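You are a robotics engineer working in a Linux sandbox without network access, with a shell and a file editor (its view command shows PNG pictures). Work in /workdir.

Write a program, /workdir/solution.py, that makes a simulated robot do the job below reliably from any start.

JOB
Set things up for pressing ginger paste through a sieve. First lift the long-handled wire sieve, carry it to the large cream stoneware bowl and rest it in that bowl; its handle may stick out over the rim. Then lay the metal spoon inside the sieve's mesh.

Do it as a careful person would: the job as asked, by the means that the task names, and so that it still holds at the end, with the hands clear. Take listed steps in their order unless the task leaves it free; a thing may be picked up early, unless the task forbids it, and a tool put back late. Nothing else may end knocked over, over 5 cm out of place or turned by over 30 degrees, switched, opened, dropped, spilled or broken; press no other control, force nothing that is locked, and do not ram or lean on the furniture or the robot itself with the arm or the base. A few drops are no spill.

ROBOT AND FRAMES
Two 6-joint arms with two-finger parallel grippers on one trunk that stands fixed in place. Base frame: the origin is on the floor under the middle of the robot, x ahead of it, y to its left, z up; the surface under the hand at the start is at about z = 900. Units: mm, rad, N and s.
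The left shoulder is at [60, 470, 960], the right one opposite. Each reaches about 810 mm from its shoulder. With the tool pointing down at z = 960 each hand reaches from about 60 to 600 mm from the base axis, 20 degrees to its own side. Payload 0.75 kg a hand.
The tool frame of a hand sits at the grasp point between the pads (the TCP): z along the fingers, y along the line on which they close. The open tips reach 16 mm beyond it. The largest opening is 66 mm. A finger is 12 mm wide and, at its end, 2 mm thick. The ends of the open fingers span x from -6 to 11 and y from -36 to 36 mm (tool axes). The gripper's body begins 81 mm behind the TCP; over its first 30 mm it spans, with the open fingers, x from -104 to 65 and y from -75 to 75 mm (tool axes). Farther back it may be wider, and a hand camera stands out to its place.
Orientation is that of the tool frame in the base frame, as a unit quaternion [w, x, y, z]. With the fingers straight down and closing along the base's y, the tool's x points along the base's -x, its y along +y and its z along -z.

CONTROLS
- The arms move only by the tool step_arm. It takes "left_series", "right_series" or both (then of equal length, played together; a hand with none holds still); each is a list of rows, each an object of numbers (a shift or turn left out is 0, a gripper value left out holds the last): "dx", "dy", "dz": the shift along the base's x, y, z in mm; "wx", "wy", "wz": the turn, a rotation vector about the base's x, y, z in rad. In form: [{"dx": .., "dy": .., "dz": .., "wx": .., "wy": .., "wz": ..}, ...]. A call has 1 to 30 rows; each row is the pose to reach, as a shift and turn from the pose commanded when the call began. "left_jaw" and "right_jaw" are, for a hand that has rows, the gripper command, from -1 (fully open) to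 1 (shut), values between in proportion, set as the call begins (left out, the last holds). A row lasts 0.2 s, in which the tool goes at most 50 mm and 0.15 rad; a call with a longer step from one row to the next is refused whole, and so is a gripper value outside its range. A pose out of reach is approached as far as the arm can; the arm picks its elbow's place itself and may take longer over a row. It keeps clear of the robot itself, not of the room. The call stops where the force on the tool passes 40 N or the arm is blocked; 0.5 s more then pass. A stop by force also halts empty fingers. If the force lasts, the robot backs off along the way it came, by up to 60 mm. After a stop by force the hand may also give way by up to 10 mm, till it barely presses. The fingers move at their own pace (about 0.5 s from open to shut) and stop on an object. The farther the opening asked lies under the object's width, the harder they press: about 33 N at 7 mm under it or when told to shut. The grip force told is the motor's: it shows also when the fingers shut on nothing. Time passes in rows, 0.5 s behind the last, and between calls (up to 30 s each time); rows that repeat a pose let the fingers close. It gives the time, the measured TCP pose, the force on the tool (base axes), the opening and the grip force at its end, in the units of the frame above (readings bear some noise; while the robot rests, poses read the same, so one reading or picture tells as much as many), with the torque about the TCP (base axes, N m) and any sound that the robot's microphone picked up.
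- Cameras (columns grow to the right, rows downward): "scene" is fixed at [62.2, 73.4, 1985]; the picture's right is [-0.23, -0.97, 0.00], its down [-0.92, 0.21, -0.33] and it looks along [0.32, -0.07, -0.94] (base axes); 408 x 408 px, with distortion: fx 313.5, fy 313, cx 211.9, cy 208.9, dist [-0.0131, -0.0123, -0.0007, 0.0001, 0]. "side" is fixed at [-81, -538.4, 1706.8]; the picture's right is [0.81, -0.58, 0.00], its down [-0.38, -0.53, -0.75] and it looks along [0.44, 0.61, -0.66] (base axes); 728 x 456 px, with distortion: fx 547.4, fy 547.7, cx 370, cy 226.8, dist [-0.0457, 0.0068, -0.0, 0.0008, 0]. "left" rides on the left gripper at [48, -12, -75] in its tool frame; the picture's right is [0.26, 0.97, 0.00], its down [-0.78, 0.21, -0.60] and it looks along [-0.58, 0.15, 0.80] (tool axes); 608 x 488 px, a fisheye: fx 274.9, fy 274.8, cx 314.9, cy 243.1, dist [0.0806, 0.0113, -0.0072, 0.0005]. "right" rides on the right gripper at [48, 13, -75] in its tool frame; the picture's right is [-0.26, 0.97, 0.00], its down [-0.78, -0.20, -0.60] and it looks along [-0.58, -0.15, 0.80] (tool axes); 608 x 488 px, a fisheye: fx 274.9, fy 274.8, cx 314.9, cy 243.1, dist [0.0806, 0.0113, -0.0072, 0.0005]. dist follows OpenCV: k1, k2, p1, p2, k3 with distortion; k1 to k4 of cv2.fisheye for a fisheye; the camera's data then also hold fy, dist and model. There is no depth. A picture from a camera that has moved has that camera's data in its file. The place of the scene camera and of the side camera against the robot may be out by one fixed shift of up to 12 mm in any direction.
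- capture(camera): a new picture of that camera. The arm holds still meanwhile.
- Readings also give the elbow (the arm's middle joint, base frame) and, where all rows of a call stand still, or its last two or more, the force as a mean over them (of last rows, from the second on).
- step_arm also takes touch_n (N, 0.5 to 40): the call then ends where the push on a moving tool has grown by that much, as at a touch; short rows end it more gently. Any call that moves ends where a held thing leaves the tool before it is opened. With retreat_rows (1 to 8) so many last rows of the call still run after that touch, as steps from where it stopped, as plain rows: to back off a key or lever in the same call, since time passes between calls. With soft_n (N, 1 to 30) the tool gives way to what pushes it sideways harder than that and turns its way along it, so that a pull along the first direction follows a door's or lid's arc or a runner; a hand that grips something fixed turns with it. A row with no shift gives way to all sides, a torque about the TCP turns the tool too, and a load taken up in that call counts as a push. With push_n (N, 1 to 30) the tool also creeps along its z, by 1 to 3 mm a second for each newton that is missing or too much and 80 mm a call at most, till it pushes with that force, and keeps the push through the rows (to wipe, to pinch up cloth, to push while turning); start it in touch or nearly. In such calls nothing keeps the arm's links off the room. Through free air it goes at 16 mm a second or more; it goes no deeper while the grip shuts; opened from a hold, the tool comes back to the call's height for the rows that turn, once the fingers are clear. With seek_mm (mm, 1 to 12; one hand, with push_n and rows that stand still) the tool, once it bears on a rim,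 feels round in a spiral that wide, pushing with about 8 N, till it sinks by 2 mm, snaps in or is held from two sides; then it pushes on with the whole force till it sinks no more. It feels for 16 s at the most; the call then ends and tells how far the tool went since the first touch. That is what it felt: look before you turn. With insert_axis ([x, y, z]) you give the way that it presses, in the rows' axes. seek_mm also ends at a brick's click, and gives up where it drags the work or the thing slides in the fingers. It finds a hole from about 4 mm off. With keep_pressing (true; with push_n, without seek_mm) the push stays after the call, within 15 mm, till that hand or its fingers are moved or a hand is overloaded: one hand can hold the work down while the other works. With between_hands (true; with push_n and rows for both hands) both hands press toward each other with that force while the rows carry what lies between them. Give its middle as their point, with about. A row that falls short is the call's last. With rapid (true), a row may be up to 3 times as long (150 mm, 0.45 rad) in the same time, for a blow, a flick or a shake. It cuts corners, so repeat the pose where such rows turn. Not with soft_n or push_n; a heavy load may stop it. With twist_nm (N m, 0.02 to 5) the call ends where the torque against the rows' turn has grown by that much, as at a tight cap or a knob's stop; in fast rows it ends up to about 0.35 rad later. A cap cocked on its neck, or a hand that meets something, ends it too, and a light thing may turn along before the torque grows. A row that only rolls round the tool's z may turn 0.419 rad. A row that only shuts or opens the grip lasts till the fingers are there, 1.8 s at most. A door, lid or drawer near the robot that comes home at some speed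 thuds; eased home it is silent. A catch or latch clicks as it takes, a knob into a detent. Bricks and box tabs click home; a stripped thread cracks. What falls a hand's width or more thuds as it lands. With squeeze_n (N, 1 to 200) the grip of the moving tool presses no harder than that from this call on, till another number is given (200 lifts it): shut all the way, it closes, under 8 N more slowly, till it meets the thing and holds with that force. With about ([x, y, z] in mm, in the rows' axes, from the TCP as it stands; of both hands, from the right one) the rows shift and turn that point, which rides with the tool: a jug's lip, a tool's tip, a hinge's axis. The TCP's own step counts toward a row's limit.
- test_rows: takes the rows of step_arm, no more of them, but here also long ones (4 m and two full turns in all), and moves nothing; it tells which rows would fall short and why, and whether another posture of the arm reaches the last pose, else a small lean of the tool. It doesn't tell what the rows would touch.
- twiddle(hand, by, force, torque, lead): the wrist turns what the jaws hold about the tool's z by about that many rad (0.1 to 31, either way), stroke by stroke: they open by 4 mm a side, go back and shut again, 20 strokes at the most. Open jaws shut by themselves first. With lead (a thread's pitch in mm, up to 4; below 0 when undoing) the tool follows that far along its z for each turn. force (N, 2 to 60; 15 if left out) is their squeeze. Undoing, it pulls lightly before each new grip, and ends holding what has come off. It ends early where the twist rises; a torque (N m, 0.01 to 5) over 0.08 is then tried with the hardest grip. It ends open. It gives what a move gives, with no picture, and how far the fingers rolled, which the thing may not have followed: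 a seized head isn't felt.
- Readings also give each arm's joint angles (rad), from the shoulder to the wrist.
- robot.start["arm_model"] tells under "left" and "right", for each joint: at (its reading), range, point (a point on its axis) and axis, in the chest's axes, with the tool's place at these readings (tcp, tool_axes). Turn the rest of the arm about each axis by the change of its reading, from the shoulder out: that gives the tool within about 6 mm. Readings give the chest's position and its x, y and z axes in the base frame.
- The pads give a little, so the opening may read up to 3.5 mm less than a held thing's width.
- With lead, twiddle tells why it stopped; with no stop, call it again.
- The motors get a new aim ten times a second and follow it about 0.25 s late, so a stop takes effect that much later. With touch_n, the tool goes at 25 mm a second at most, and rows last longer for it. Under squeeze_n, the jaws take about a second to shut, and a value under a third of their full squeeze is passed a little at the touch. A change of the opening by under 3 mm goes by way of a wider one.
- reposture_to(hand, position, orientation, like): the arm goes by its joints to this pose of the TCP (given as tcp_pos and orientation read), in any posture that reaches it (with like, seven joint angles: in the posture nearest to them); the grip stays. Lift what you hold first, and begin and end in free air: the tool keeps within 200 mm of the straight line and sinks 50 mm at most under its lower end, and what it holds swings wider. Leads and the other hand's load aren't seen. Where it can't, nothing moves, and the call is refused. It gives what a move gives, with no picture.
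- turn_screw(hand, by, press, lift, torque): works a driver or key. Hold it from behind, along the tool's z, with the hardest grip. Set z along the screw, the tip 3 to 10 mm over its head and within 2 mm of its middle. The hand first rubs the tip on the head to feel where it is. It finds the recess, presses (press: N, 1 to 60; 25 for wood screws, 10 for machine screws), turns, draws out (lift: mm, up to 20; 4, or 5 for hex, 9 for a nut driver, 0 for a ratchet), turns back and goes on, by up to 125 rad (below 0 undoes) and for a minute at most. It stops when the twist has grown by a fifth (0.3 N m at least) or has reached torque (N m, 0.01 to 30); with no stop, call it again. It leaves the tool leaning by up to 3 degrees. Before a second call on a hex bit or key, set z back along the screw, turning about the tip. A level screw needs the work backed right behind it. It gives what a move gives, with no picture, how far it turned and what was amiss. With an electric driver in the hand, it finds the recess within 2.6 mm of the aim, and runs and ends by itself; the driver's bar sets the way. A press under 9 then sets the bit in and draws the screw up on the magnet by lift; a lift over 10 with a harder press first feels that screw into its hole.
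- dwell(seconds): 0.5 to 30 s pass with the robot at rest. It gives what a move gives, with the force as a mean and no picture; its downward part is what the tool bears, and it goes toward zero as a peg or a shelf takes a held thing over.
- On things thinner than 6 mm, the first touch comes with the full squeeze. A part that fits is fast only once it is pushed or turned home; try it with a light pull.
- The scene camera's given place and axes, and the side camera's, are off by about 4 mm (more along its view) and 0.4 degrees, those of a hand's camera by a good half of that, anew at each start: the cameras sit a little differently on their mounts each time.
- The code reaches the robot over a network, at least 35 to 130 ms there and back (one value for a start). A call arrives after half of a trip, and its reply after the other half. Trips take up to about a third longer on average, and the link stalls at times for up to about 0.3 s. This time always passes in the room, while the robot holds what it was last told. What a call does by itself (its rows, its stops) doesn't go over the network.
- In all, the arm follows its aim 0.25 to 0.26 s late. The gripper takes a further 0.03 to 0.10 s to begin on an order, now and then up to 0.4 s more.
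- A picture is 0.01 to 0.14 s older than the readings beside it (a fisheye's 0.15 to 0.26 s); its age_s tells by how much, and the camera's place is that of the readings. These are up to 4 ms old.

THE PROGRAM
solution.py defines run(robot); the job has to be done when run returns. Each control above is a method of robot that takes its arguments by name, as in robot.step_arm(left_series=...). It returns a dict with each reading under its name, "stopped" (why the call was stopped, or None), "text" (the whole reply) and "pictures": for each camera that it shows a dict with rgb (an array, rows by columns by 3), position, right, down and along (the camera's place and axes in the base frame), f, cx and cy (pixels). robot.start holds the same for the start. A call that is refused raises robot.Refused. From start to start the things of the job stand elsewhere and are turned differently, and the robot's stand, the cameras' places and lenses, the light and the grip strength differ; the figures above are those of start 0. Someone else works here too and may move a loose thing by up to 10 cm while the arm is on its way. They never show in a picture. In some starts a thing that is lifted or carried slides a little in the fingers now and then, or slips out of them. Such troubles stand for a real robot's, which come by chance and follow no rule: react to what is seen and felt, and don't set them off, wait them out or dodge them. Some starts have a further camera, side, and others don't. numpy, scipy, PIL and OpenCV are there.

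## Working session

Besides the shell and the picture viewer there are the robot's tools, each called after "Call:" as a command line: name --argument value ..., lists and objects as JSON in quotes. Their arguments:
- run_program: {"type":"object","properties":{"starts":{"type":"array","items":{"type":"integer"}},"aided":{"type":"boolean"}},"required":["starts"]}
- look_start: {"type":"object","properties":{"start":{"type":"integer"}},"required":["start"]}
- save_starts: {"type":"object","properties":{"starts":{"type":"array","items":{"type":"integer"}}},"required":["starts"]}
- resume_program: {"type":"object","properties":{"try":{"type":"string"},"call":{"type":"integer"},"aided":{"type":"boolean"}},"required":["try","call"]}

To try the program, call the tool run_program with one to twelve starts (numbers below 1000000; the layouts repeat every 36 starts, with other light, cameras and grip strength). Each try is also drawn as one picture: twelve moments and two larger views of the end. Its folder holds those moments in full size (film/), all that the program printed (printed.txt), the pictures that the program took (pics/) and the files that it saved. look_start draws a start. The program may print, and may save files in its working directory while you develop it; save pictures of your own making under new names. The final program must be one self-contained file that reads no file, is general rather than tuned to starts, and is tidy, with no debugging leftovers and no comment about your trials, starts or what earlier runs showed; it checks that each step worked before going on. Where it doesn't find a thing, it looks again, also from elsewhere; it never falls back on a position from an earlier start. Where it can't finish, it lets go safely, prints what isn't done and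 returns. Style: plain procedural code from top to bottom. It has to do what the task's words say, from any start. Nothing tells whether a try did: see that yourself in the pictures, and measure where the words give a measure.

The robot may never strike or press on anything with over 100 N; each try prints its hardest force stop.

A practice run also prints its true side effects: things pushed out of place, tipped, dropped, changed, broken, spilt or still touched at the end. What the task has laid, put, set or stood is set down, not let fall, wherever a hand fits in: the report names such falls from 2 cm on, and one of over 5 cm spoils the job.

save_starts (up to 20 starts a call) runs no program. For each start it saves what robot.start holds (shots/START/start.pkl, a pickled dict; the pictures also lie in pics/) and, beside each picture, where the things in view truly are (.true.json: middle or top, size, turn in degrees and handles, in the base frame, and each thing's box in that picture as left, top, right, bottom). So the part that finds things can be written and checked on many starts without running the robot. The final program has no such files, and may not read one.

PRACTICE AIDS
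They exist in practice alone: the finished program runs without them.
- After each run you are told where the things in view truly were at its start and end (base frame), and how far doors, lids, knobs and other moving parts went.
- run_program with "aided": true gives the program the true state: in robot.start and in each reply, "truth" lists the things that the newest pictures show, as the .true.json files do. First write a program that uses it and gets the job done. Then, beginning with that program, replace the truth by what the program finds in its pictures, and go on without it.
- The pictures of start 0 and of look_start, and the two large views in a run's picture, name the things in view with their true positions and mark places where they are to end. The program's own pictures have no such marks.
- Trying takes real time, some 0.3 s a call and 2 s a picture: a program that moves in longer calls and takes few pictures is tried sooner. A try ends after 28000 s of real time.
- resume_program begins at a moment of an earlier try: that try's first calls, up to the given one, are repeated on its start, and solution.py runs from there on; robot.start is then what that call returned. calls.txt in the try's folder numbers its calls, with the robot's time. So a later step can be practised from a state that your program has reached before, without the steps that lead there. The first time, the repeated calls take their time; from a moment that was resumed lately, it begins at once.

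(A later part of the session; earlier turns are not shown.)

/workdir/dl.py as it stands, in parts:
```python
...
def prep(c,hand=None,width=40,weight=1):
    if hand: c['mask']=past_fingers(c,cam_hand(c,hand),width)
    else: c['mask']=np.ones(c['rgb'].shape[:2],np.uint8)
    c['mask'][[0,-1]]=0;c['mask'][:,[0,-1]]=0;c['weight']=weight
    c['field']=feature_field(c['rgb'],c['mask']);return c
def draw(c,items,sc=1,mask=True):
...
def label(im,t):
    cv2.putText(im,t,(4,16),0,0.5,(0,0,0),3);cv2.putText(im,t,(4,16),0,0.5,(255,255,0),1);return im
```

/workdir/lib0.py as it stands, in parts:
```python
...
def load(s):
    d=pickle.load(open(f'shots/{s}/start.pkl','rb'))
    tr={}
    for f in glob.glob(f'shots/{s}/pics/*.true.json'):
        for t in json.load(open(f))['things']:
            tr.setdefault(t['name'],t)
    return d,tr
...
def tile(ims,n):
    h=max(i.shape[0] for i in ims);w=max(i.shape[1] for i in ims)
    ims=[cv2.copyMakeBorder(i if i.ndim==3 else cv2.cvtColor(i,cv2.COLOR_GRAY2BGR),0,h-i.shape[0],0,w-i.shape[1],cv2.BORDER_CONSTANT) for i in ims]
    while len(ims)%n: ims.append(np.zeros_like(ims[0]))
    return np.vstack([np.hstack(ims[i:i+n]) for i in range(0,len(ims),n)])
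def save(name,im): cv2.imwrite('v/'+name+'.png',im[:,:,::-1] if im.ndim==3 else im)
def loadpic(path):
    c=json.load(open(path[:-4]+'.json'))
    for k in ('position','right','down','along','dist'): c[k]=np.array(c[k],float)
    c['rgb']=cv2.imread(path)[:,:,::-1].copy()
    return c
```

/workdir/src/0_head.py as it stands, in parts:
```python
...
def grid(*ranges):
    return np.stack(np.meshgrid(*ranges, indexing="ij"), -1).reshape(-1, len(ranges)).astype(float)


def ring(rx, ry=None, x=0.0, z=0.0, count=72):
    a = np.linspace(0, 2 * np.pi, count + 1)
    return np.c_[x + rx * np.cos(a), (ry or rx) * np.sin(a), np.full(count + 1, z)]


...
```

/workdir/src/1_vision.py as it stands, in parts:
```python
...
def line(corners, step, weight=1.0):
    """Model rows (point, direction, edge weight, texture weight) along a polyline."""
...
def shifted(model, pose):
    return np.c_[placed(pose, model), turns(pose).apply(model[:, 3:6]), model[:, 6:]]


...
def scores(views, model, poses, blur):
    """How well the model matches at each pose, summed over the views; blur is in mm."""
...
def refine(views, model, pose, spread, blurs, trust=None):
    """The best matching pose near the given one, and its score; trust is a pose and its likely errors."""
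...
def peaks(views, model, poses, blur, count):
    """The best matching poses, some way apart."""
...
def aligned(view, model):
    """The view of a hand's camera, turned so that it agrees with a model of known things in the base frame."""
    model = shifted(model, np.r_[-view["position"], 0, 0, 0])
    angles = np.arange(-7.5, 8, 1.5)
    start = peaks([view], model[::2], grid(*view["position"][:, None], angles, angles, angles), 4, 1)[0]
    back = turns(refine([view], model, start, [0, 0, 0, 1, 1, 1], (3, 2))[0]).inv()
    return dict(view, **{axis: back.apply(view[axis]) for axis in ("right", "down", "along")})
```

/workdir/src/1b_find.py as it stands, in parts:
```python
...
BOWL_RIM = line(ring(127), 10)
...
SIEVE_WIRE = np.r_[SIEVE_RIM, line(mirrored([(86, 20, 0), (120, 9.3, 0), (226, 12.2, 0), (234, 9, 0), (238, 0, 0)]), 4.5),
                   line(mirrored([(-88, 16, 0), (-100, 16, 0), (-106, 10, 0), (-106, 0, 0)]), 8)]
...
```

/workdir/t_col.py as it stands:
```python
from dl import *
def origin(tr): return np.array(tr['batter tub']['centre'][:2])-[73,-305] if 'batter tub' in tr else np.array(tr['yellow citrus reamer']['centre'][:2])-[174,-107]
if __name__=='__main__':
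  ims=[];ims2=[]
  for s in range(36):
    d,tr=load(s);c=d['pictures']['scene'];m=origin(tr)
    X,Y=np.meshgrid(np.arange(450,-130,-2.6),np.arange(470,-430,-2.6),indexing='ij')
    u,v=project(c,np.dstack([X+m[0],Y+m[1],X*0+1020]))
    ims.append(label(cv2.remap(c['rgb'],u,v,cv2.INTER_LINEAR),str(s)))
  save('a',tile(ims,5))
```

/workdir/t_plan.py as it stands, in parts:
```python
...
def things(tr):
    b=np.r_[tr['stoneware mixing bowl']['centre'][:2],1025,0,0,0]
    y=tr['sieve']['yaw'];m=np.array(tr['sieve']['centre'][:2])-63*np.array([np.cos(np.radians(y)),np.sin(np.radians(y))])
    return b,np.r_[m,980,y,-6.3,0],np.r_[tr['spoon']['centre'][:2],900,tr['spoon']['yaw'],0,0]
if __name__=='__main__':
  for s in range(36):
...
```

Call:
run_program --starts '[5]' --aided true

```text
start 5: the program ran to its end; ended at 559 s after 274 calls; force stops 1, the hardest at 40 N; side effects: none; picture: runs/013_start5/film.png
truly, at the start (base frame, mm): sieve middle [350.0, -230.0, 946.0], turned -90.0 degrees; stoneware mixing bowl middle [400.0, 70.0, 962.0], turned -90.0 degrees; spoon middle [582.0, -112.0, 909.0], turned 180.0 degrees; yellow citrus reamer middle [524.0, -337.0, 1030.0], turned -90.0 degrees; juicer cup middle [516.0, -337.0, 961.0], turned -90.0 degrees; batter tub lid middle [423.0, -535.0, 1105.0], turned -90.0 degrees; gold jar lid middle [644.0, -253.0, 1022.0], turned -70.0 degrees; hand soap pump middle [675.0, -186.0, 1091.0], slid to -0.0 (shut 0.0, open 12.0); batter tub middle [423.0, -535.0, 1003.0], turned -90.0 degrees
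truly, at the end (base frame, mm): sieve middle [284.0, -201.0, 946.0], turned -137.0 degrees; stoneware mixing bowl middle [400.0, 70.0, 962.0], turned -90.0 degrees; spoon middle [582.0, -112.0, 909.0], turned 180.0 degrees; yellow citrus reamer middle [524.0, -337.0, 1030.0], turned -90.0 degrees; juicer cup middle [516.0, -337.0, 961.0], turned -90.0 degrees; batter tub middle [424.0, -535.0, 1003.0], turned -91.0 degrees; batter tub lid middle [424.0, -535.0, 1105.0], turned -91.0 degrees; gold jar lid middle [644.0, -253.0, 1022.0], turned -70.0 degrees; ginger paste jar middle [644.0, -253.0, 962.0], turned -70.0 degrees; steel milk jug middle [619.0, -386.0, 947.0], turned -150.0 degrees; hand soap pump middle [675.0, -186.0, 1091.0], slid to -0.0 (shut 0.0, open 12.0); hand soap bottle middle [683.0, -190.0, 986.0], turned -65.0 degrees
truly, parts that move: hand soap pump slides from 0 (shut) to 12 (open) mm: -0 at the start, -0 to -0 on the way, -0 at the end; front lid clip turns from 0 (shut) to 110 (open) degrees: 0 at the start, 0 to 0 on the way, 0 at the end
not done
```

```bash
cd /workdir && head -40 runs/013_start5/log.txt
```

```text
SURVEY bowl 1.53 [-4 4 0 0] | sieve_in_bowl 0.43 [84 -162 16 22] | sieve 1.08 [-4 -0 -1 -0] | rea 1.5[519 -335] | jar 0.4[636 -256] | bot 0.4[678 -187] | pan 1.1[655 147] | tub 1.0[418 -528] | tub 0.3[811 -238]
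SURVEY spoon 0.44 [-3 1 7 -0]
PLAN sieve cost 0.7 right [116 0 0 180 19 0] via None
sight sieve 0.44 [342 -166 975 -90 -8 -3] err [-8 2 -5 -0 -2 -3] pic 12
sight sieve 0.36 [347 -161 976 -90 -8 -2] err [-3 7 -4 0 -2 -2] pic 16
shut t43 r [348 -275 959 90 27 2] w21.6 F[4 -1 8]
pick_up True t44 r [345 -276 989 89 26 4] w21.6 F[-1 1 -12]
rest cost 0.4 [387 67 1000 -120 16 0] hand [331 -30 1031 60 3 -0]
short [1 1 -6 -0 13 -0] of [331 -30 1141 60 3 -0]
sight bowl 0.33 [398 59 1016 0 3 0] err [-2 -11 -9 0 3 0] pic 27
sight bowl 0.20 [401 59 1004 0 5 2] err [1 -11 -21 0 5 2] pic 30
STOP t61 r [339 -48 1041 61 10 -3] w21.6 F[4 6 5] goal [339 -48 1017 60 8 -3] stopped in row 4 (right hand): the force on the tool passed its limit
short [-0 -1 23 0 3 -0] of [339 -48 1017 60 8 -3]
touch False t61 r [339 -48 1041 61 10 -3] w21.6 F[4 6 5] dz 39
lay_in False t61 r [339 -48 1041 61 10 -3] w21.6 F[4 6 5]
touch True t75 r [347 -298 959 88 27 4] w21.6 F[-7 -2 -6] dz 1
let go t79 r [347 -298 1022 88 27 5] w43.5 F[-1 0 -9]
SURVEY bowl 1.53 [-4 4 0 0] | sieve_in_bowl 0.41 [90 -137 16 22] | sieve 1.12 [-3 -0 -1 -0] | rea 1.5[519 -342] | jar 0.5[637 -255] | bot 0.4[678 -189] | pan 1.2[655 155] | tub 1.0[413 -532] | tub 0.3[813 -244]
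SURVEY spoon 0.44 [-3 2 6 -0]
PLAN sieve cost 0.7 right [116 0 0 180 19 0] via None
sight sieve 0.43 [339 -188 974 -90 -8 -3] err [-6 3 -5 -0 -2 -3] pic 52
sight sieve 0.35 [340 -186 977 -89 -8 -3] err [-5 5 -2 1 -1 -3] pic 55
shut t120 r [344 -302 963 90 27 3] w22.5 F[1 -0 4]
pick_up True t121 r [342 -302 994 89 26 5] w22.5 F[0 -1 -11]
rest cost 0.4 [387 67 1000 -120 16 0] hand [331 -30 1031 60 3 -0]
short [2 4 -11 0 13 -0] of [331 -30 1141 60 3 -0]
sight bowl 0.34 [398 56 1011 0 0 -1] err [-2 -14 -14 0 0 -1] pic 65
sight bowl 0.18 [401 58 1009 0 2 3] err [1 -12 -16 0 2 3] pic 69
lay_in False t135 r [338 -51 1064 60 3 -0] w22.5 F[-14 -24 -15]
touch True t149 r [343 -323 961 88 28 4] w22.5 F[-4 0 -6] dz 4
let go t153 r [344 -323 1026 87 27 6] w44.4 F[0 -1 -10]
SURVEY bowl 1.54 [-4 4 0 0] | sieve_in_bowl 0.41 [87 -46 83 22] | sieve 1.13 [-3 1 -1 -0] | rea 1.4[519 -344] | jar 0.4[638 -257] | bot 0.4[679 -188] | pan 1.1[654 156] | tub 0.9[403 -526] | tub 0.3[816 -249]
SURVEY spoon 0.43 [-3 1 6 -0]
PLAN sieve cost 1.1 right [116 0 0 180 16 0] via None
sight sieve 0.44 [336 -207 975 -91 -9 -2] err [-8 4 -5 0 -2 -2] pic 89
sight sieve 0.36 [342 -202 976 -91 -8 -3] err [-2 9 -4 0 -2 -3] pic 92
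shut t194 r [340 -316 958 88 24 4] w21.3 F[2 0 6]
pick_up True t195 r [339 -316 990 88 24 6] w21.3 F[-0 -0 -11]
rest cost 0.6 [386 67 1000 -120 16 0] hand [331 -30 1031 60 0 -0]
route room 4 top 1181
```

```bash
cd /workdir && cat > fits.py <<'E'
from dl import *
run=glob.glob(f'runs/{sys.argv[1]}*')[0];ims=[]
for n in eval(sys.argv[2]):
    f=glob.glob(f'{run}/pics/{n:03d}_*.png')[0];c=loadpic(f);items=[]
    if os.path.exists(f'{run}/fit{n}.npz'):
        z=np.load(f'{run}/fit{n}.npz');items=[(z['model'],z['pose'])]
    ims.append(label(draw(c,items,float(sys.argv[4]) if len(sys.argv)>4 else 1),str(n)))
save('a',tile(ims,int(sys.argv[3])))
E
ls runs/013_start5 | head -20; python fits.py 013 "[12,16,27,30,65,69]" 3
```

```text
calls.txt
film
film.png
fit103.npz
fit107.npz
fit12.npz
fit127.npz
fit131.npz
fit142.npz
fit146.npz
fit16.npz
fit164.npz
fit166.npz
fit189.npz
fit192.npz
fit202.npz
fit205.npz
fit224.npz
fit227.npz
fit248.npzTraceback (most recent call last):
  File "/workdir/fits.py", line 4, in <module>
    f=glob.glob(f'{run}/pics/{n:03d}_*.png')[0];c=loadpic(f);items=[]
      ~~~~~~~~~~~~~~~~~~~~~~~~~~~~~~~~~~~~~~^^^
IndexError: list index out of range
```

View /workdir/v/a.png

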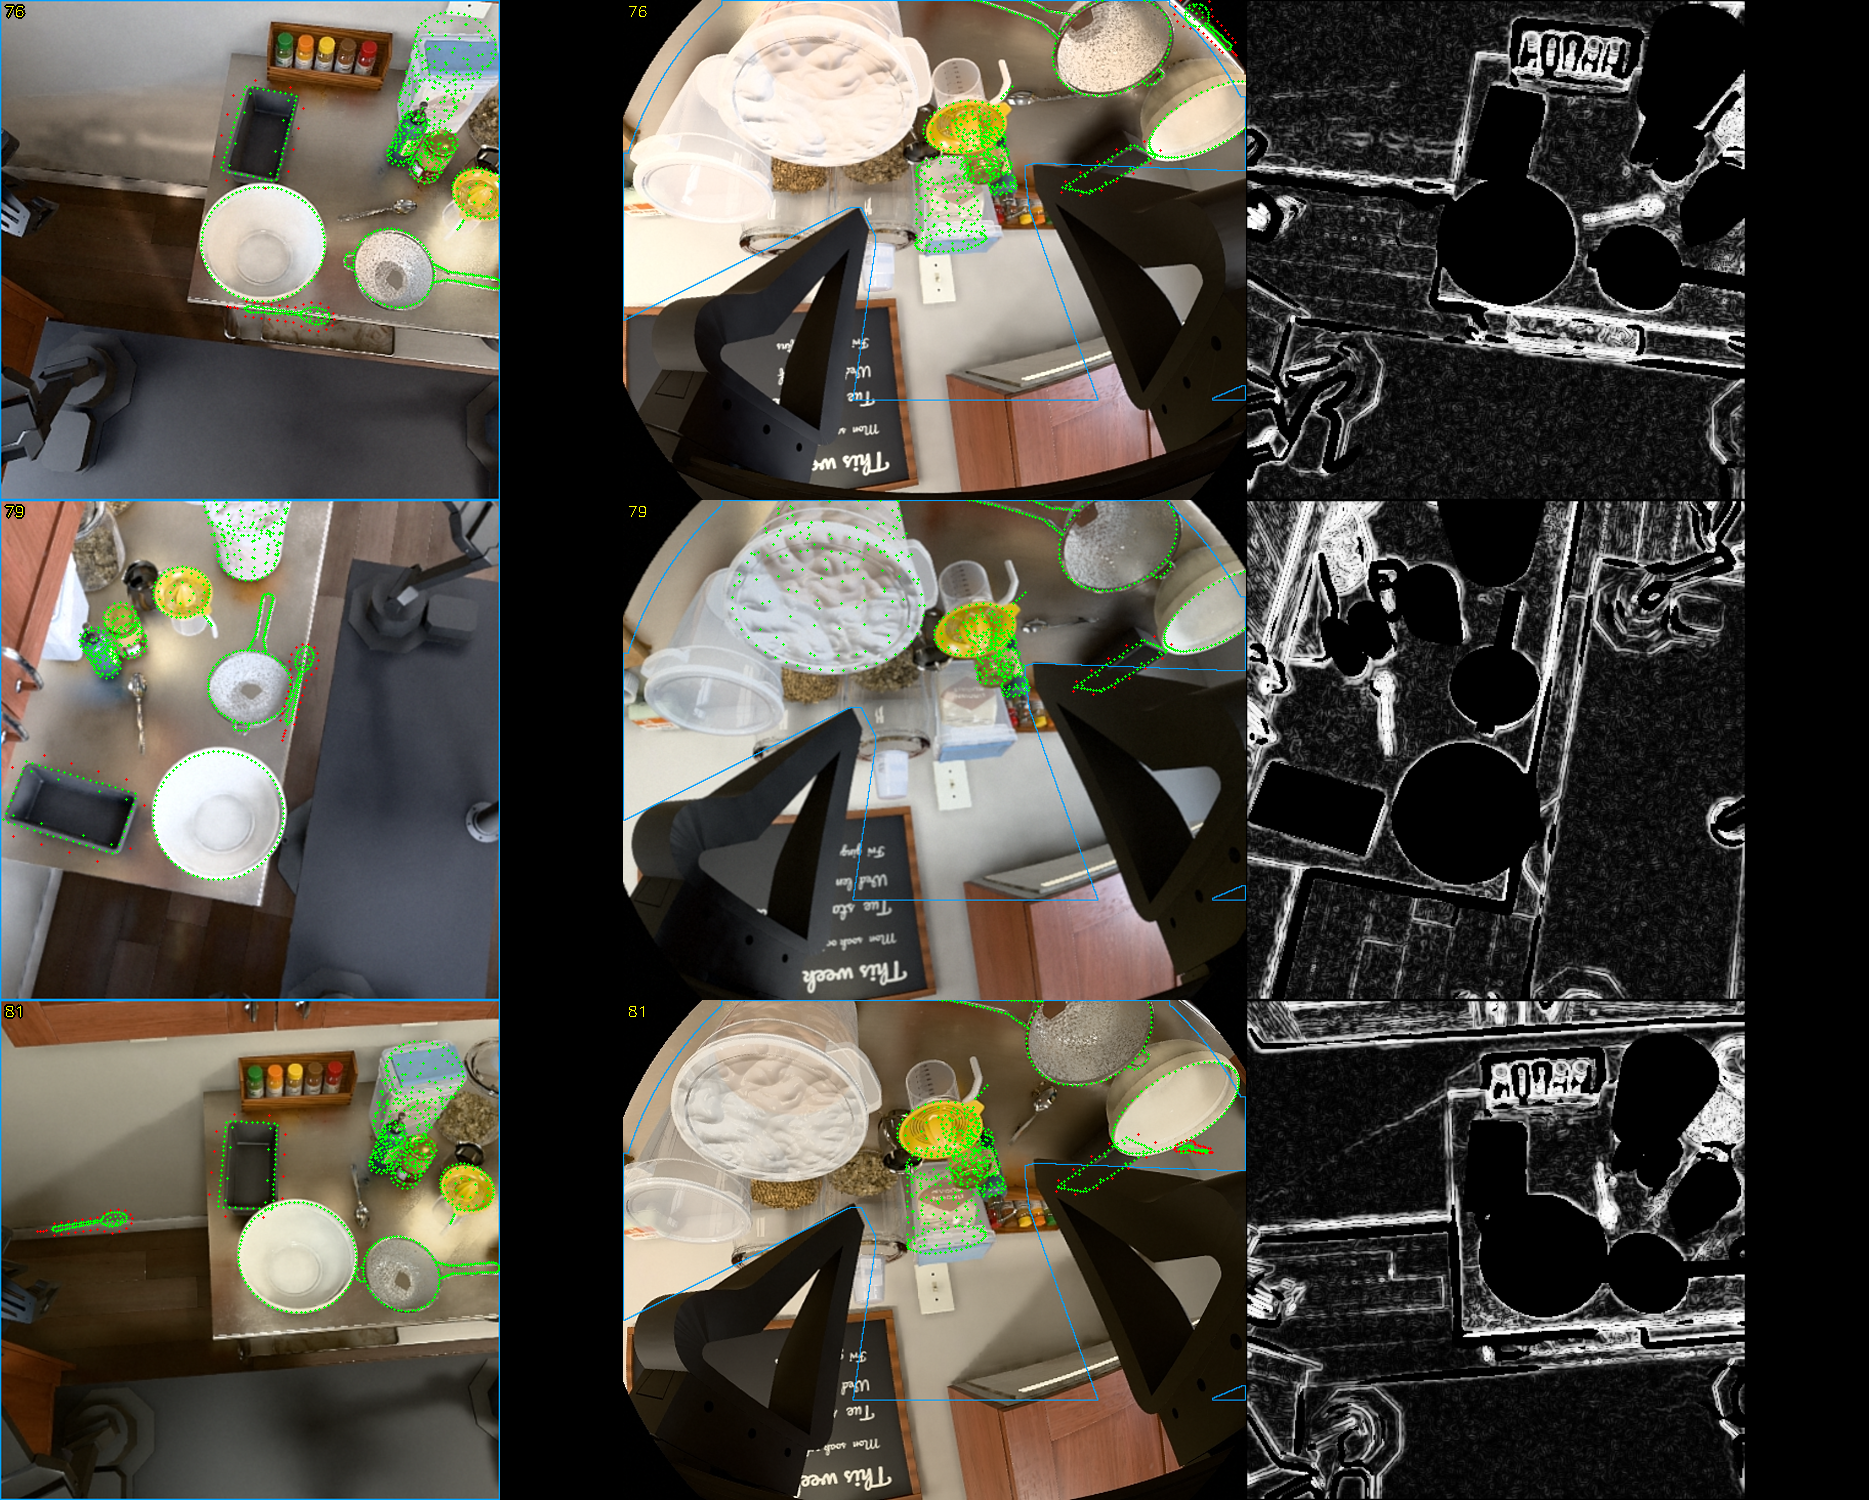

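```bash
cd /workdir && ls runs/013_start5/pics | grep png | head -24 | tr '\n' ' '; ls runs/013_start5/pics | wc -l; head -18 runs/013_start5/calls.txt | cut -c1-120
```

```text
000_left.png 000_right.png 000_scene.png 000_side.png 006_scene.png 007_side.png 008_right.png 009_left.png 014_right.png 019_right.png 033_right.png 036_right.png 056_scene.png 057_side.png 058_right.png 059_left.png 064_right.png 068_right.png 080_right.png 085_right.png 101_scene.png 102_side.png 103_right.png 104_left.png 128
1 1.0 s step_arm
2 3.4 s step_arm
3 4.6 s step_arm
4 6.7 s step_arm
5 6.7 s capture
6 6.9 s capture
7 9.4 s capture
8 9.8 s capture
9 26.9 s step_arm
10 29.4 s step_arm
11 30.4 s step_arm
12 30.5 s capture
13 34.2 s step_arm
14 35.2 s step_arm
15 36.2 s step_arm
16 36.3 s capture
17 38.1 s step_arm
18 39.7 s step_arm
```

```bash
cd /workdir && cat > fits.py <<'E'
from dl import *
run=glob.glob(f'runs/{sys.argv[1]}*')[0];ims=[]
caps=[int(l.split()[0]) for l in open(run+'/calls.txt') if 'capture' in l]
files=[f for f in sorted(glob.glob(run+'/pics/*.png')) if '/000_' not in f]
def pic(n): return loadpic(files[caps.index(n)])
if __name__=='__main__':
  for n in eval(sys.argv[2]):
    c=pic(n);items=[]
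    if os.path.exists(f'{run}/fit{n}.npz'):
        z=np.load(f'{run}/fit{n}.npz');items=[(z['model'],z['pose'])]
    ims.append(label(draw(c,items,float(sys.argv[4]) if len(sys.argv)>4 else 1),str(n)))
  save('a',tile(ims,int(sys.argv[3])))
E
python fits.py 013 "[12,16,27,30,65,69]" 3
```

```text
(no output)
```

View /workdir/v/a.png

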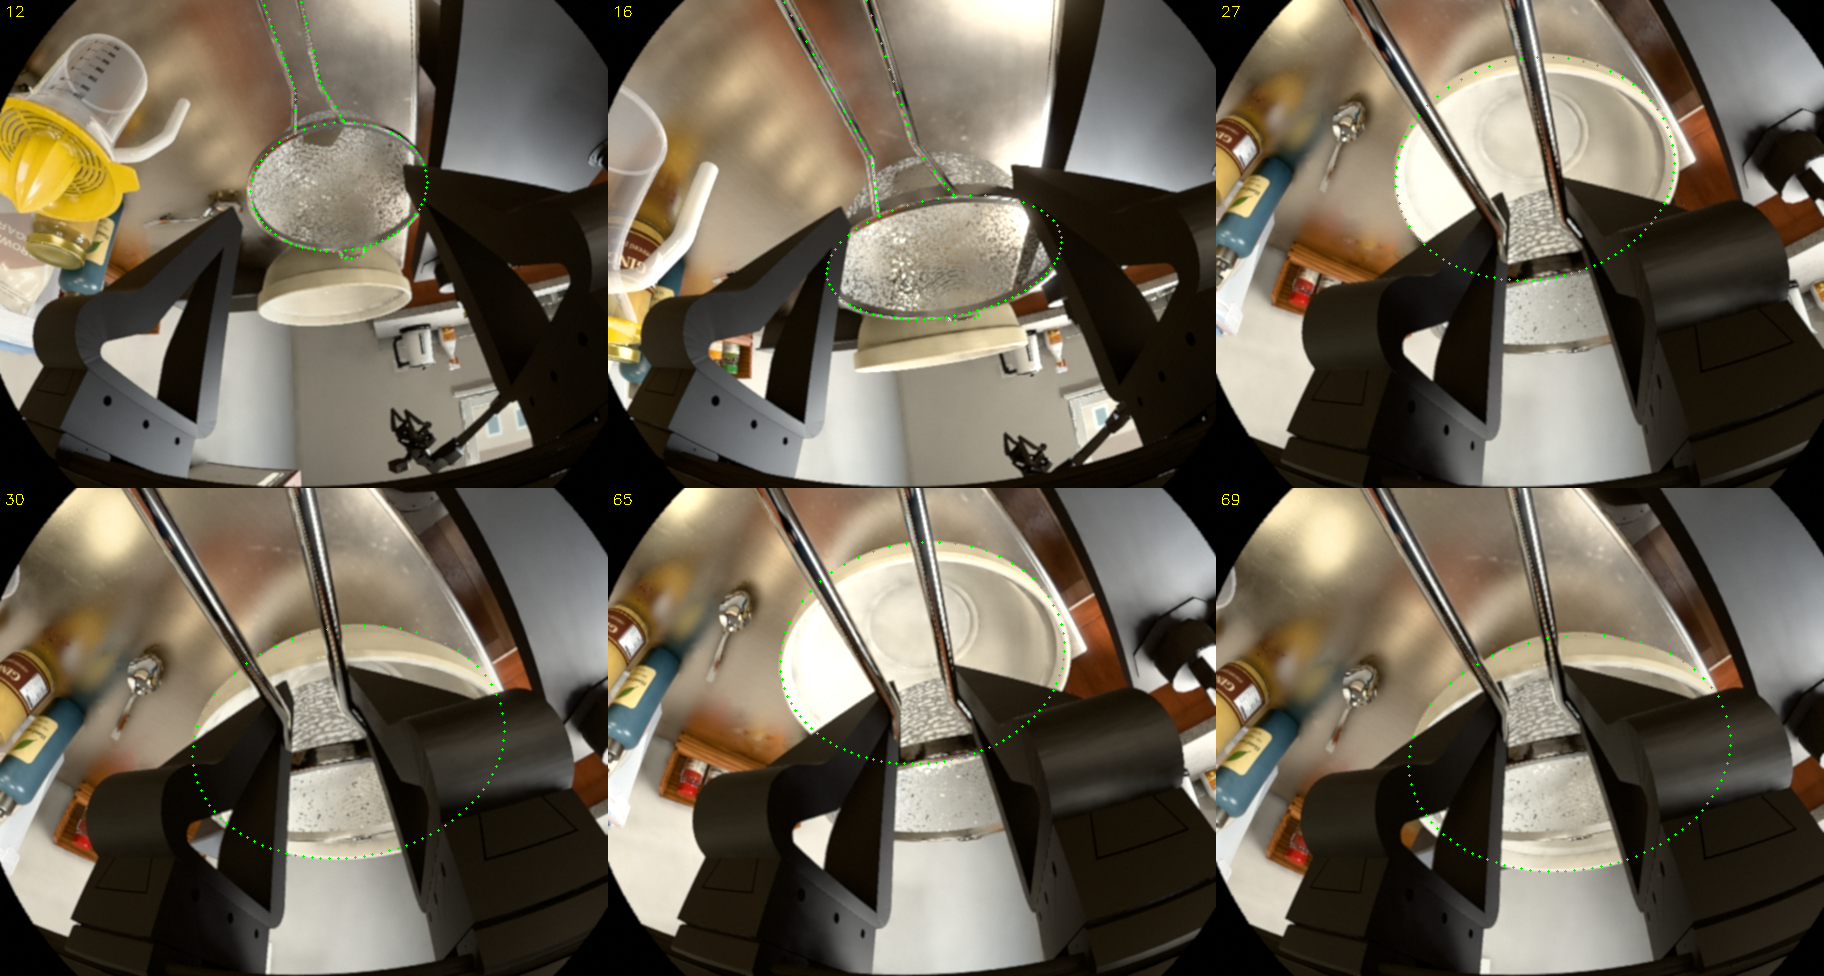

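```bash
cd /workdir && cat > t_bowl.py <<'E'
from t_find import *
from t_plan import things
R=np.arange(30,140,1.5);Z=np.arange(-128,8,1.5);acc={k:np.zeros((len(Z),len(R))) for k in('near','side','far')}
for s in range(0,72):
    d,tr=load(s);v=prep(d['pictures']['side']);b=things(tr)[0]
    if np.linalg.norm(v['position']-b[:3])/v['f']>1.8: continue
    p,sc=refine([v],BOWL_RIM,peaks([v],BOWL_RIM,b+grid(np.arange(-30,31,3),np.arange(-30,31,3),[0],[0],[0],[0]),2,1)[0],[2,2,0,0,0,0],(1,))
    if sc<.7: continue
    p[3]=np.degrees(np.arctan2(*(v['position']-p[:3])[[1,0]]))
    for j,r in enumerate(R):
        m=line(ring(r),r/10);a=np.abs(np.degrees(np.arctan2(m[:,1],m[:,0])))
        for k,sel in(('near',a<50),('side',(a>60)&(a<120)),('far',a>130)):
            acc[k][:,j]+=scores([v],m[sel],p+np.c_[0*Z,0*Z,Z,0*Z,0*Z,0*Z],0.3)
tot=sum(acc.values())
ims=[cv2.resize((np.clip(a/a.max(),0,1)[::-1]*255).astype(np.uint8),None,fx=6,fy=6,interpolation=cv2.INTER_NEAREST) for a in [*acc.values(),tot]]
for im in ims:
    for r in range(40,140,20): im[::6,int((r-30)*4)+3]=255
    for z in range(0,-128,-20): im[int((Z[-1]-z)*4)+3,::6]=255
save('a',tile(ims,4))
E
OMP_NUM_THREADS=1 python t_bowl.py
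```

```text
(no output)
```

View /workdir/v/a.png

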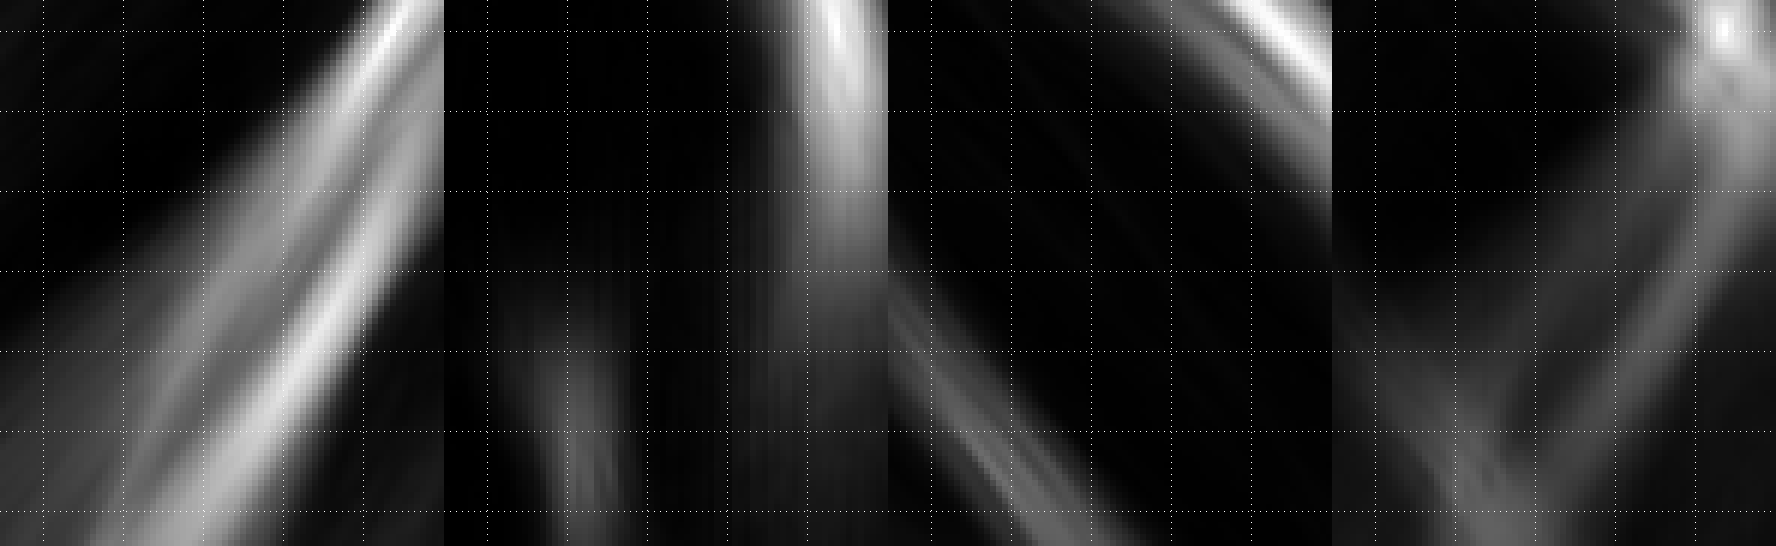

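```bash
cd /workdir && cat > t_bowl2.py <<'E'
import sys;sys.argv=['', '013']
from fits import *
b=np.array([400,70,1025,0,0,0.])
ims=[]
for n,w in((12,66),(27,22),(30,22)):
    v=prep(pic(n),'right',w)
    if n==12: v=aligned(v,np.r_[shifted(SIEVE_WIRE,np.array([350,-167,980,-90,-6.3,0])),shifted(BOWL_RIM,b)]);p=b
    else: p=b+[-4,4,-4,0,0,0]
    for M in (np.r_[line(ring(128,z=-2),9),line(ring(126,z=-26),9),line(ring(120,z=-1),9),line(ring(58,z=-112),9)],):
        q,sc=refine([v],M,p,[4,4,4,0,2,2],(3,2,1),(p,[50,50,5,30,3.5,3.5]));print(n,q,sc)
        im=draw(v,[(M,q)],2.2,False)
        ims.append(im[400:800,450:1000] if n==12 else im[50:720,300:1200])
save('a',tile(ims,2))
E
OMP_NUM_THREADS=1 python t_bowl2.py
```

```text
12 [ 397.2   66.1 1029.7    0.     0.9    1.2] 0.583287179547608
27 [ 398.4   55.2 1020.     0.    -0.8   -0.1] 0.262799267178157
30 [ 403.2   58.7 1009.4   -0.     3.     2. ] 0.11653214085090115
```

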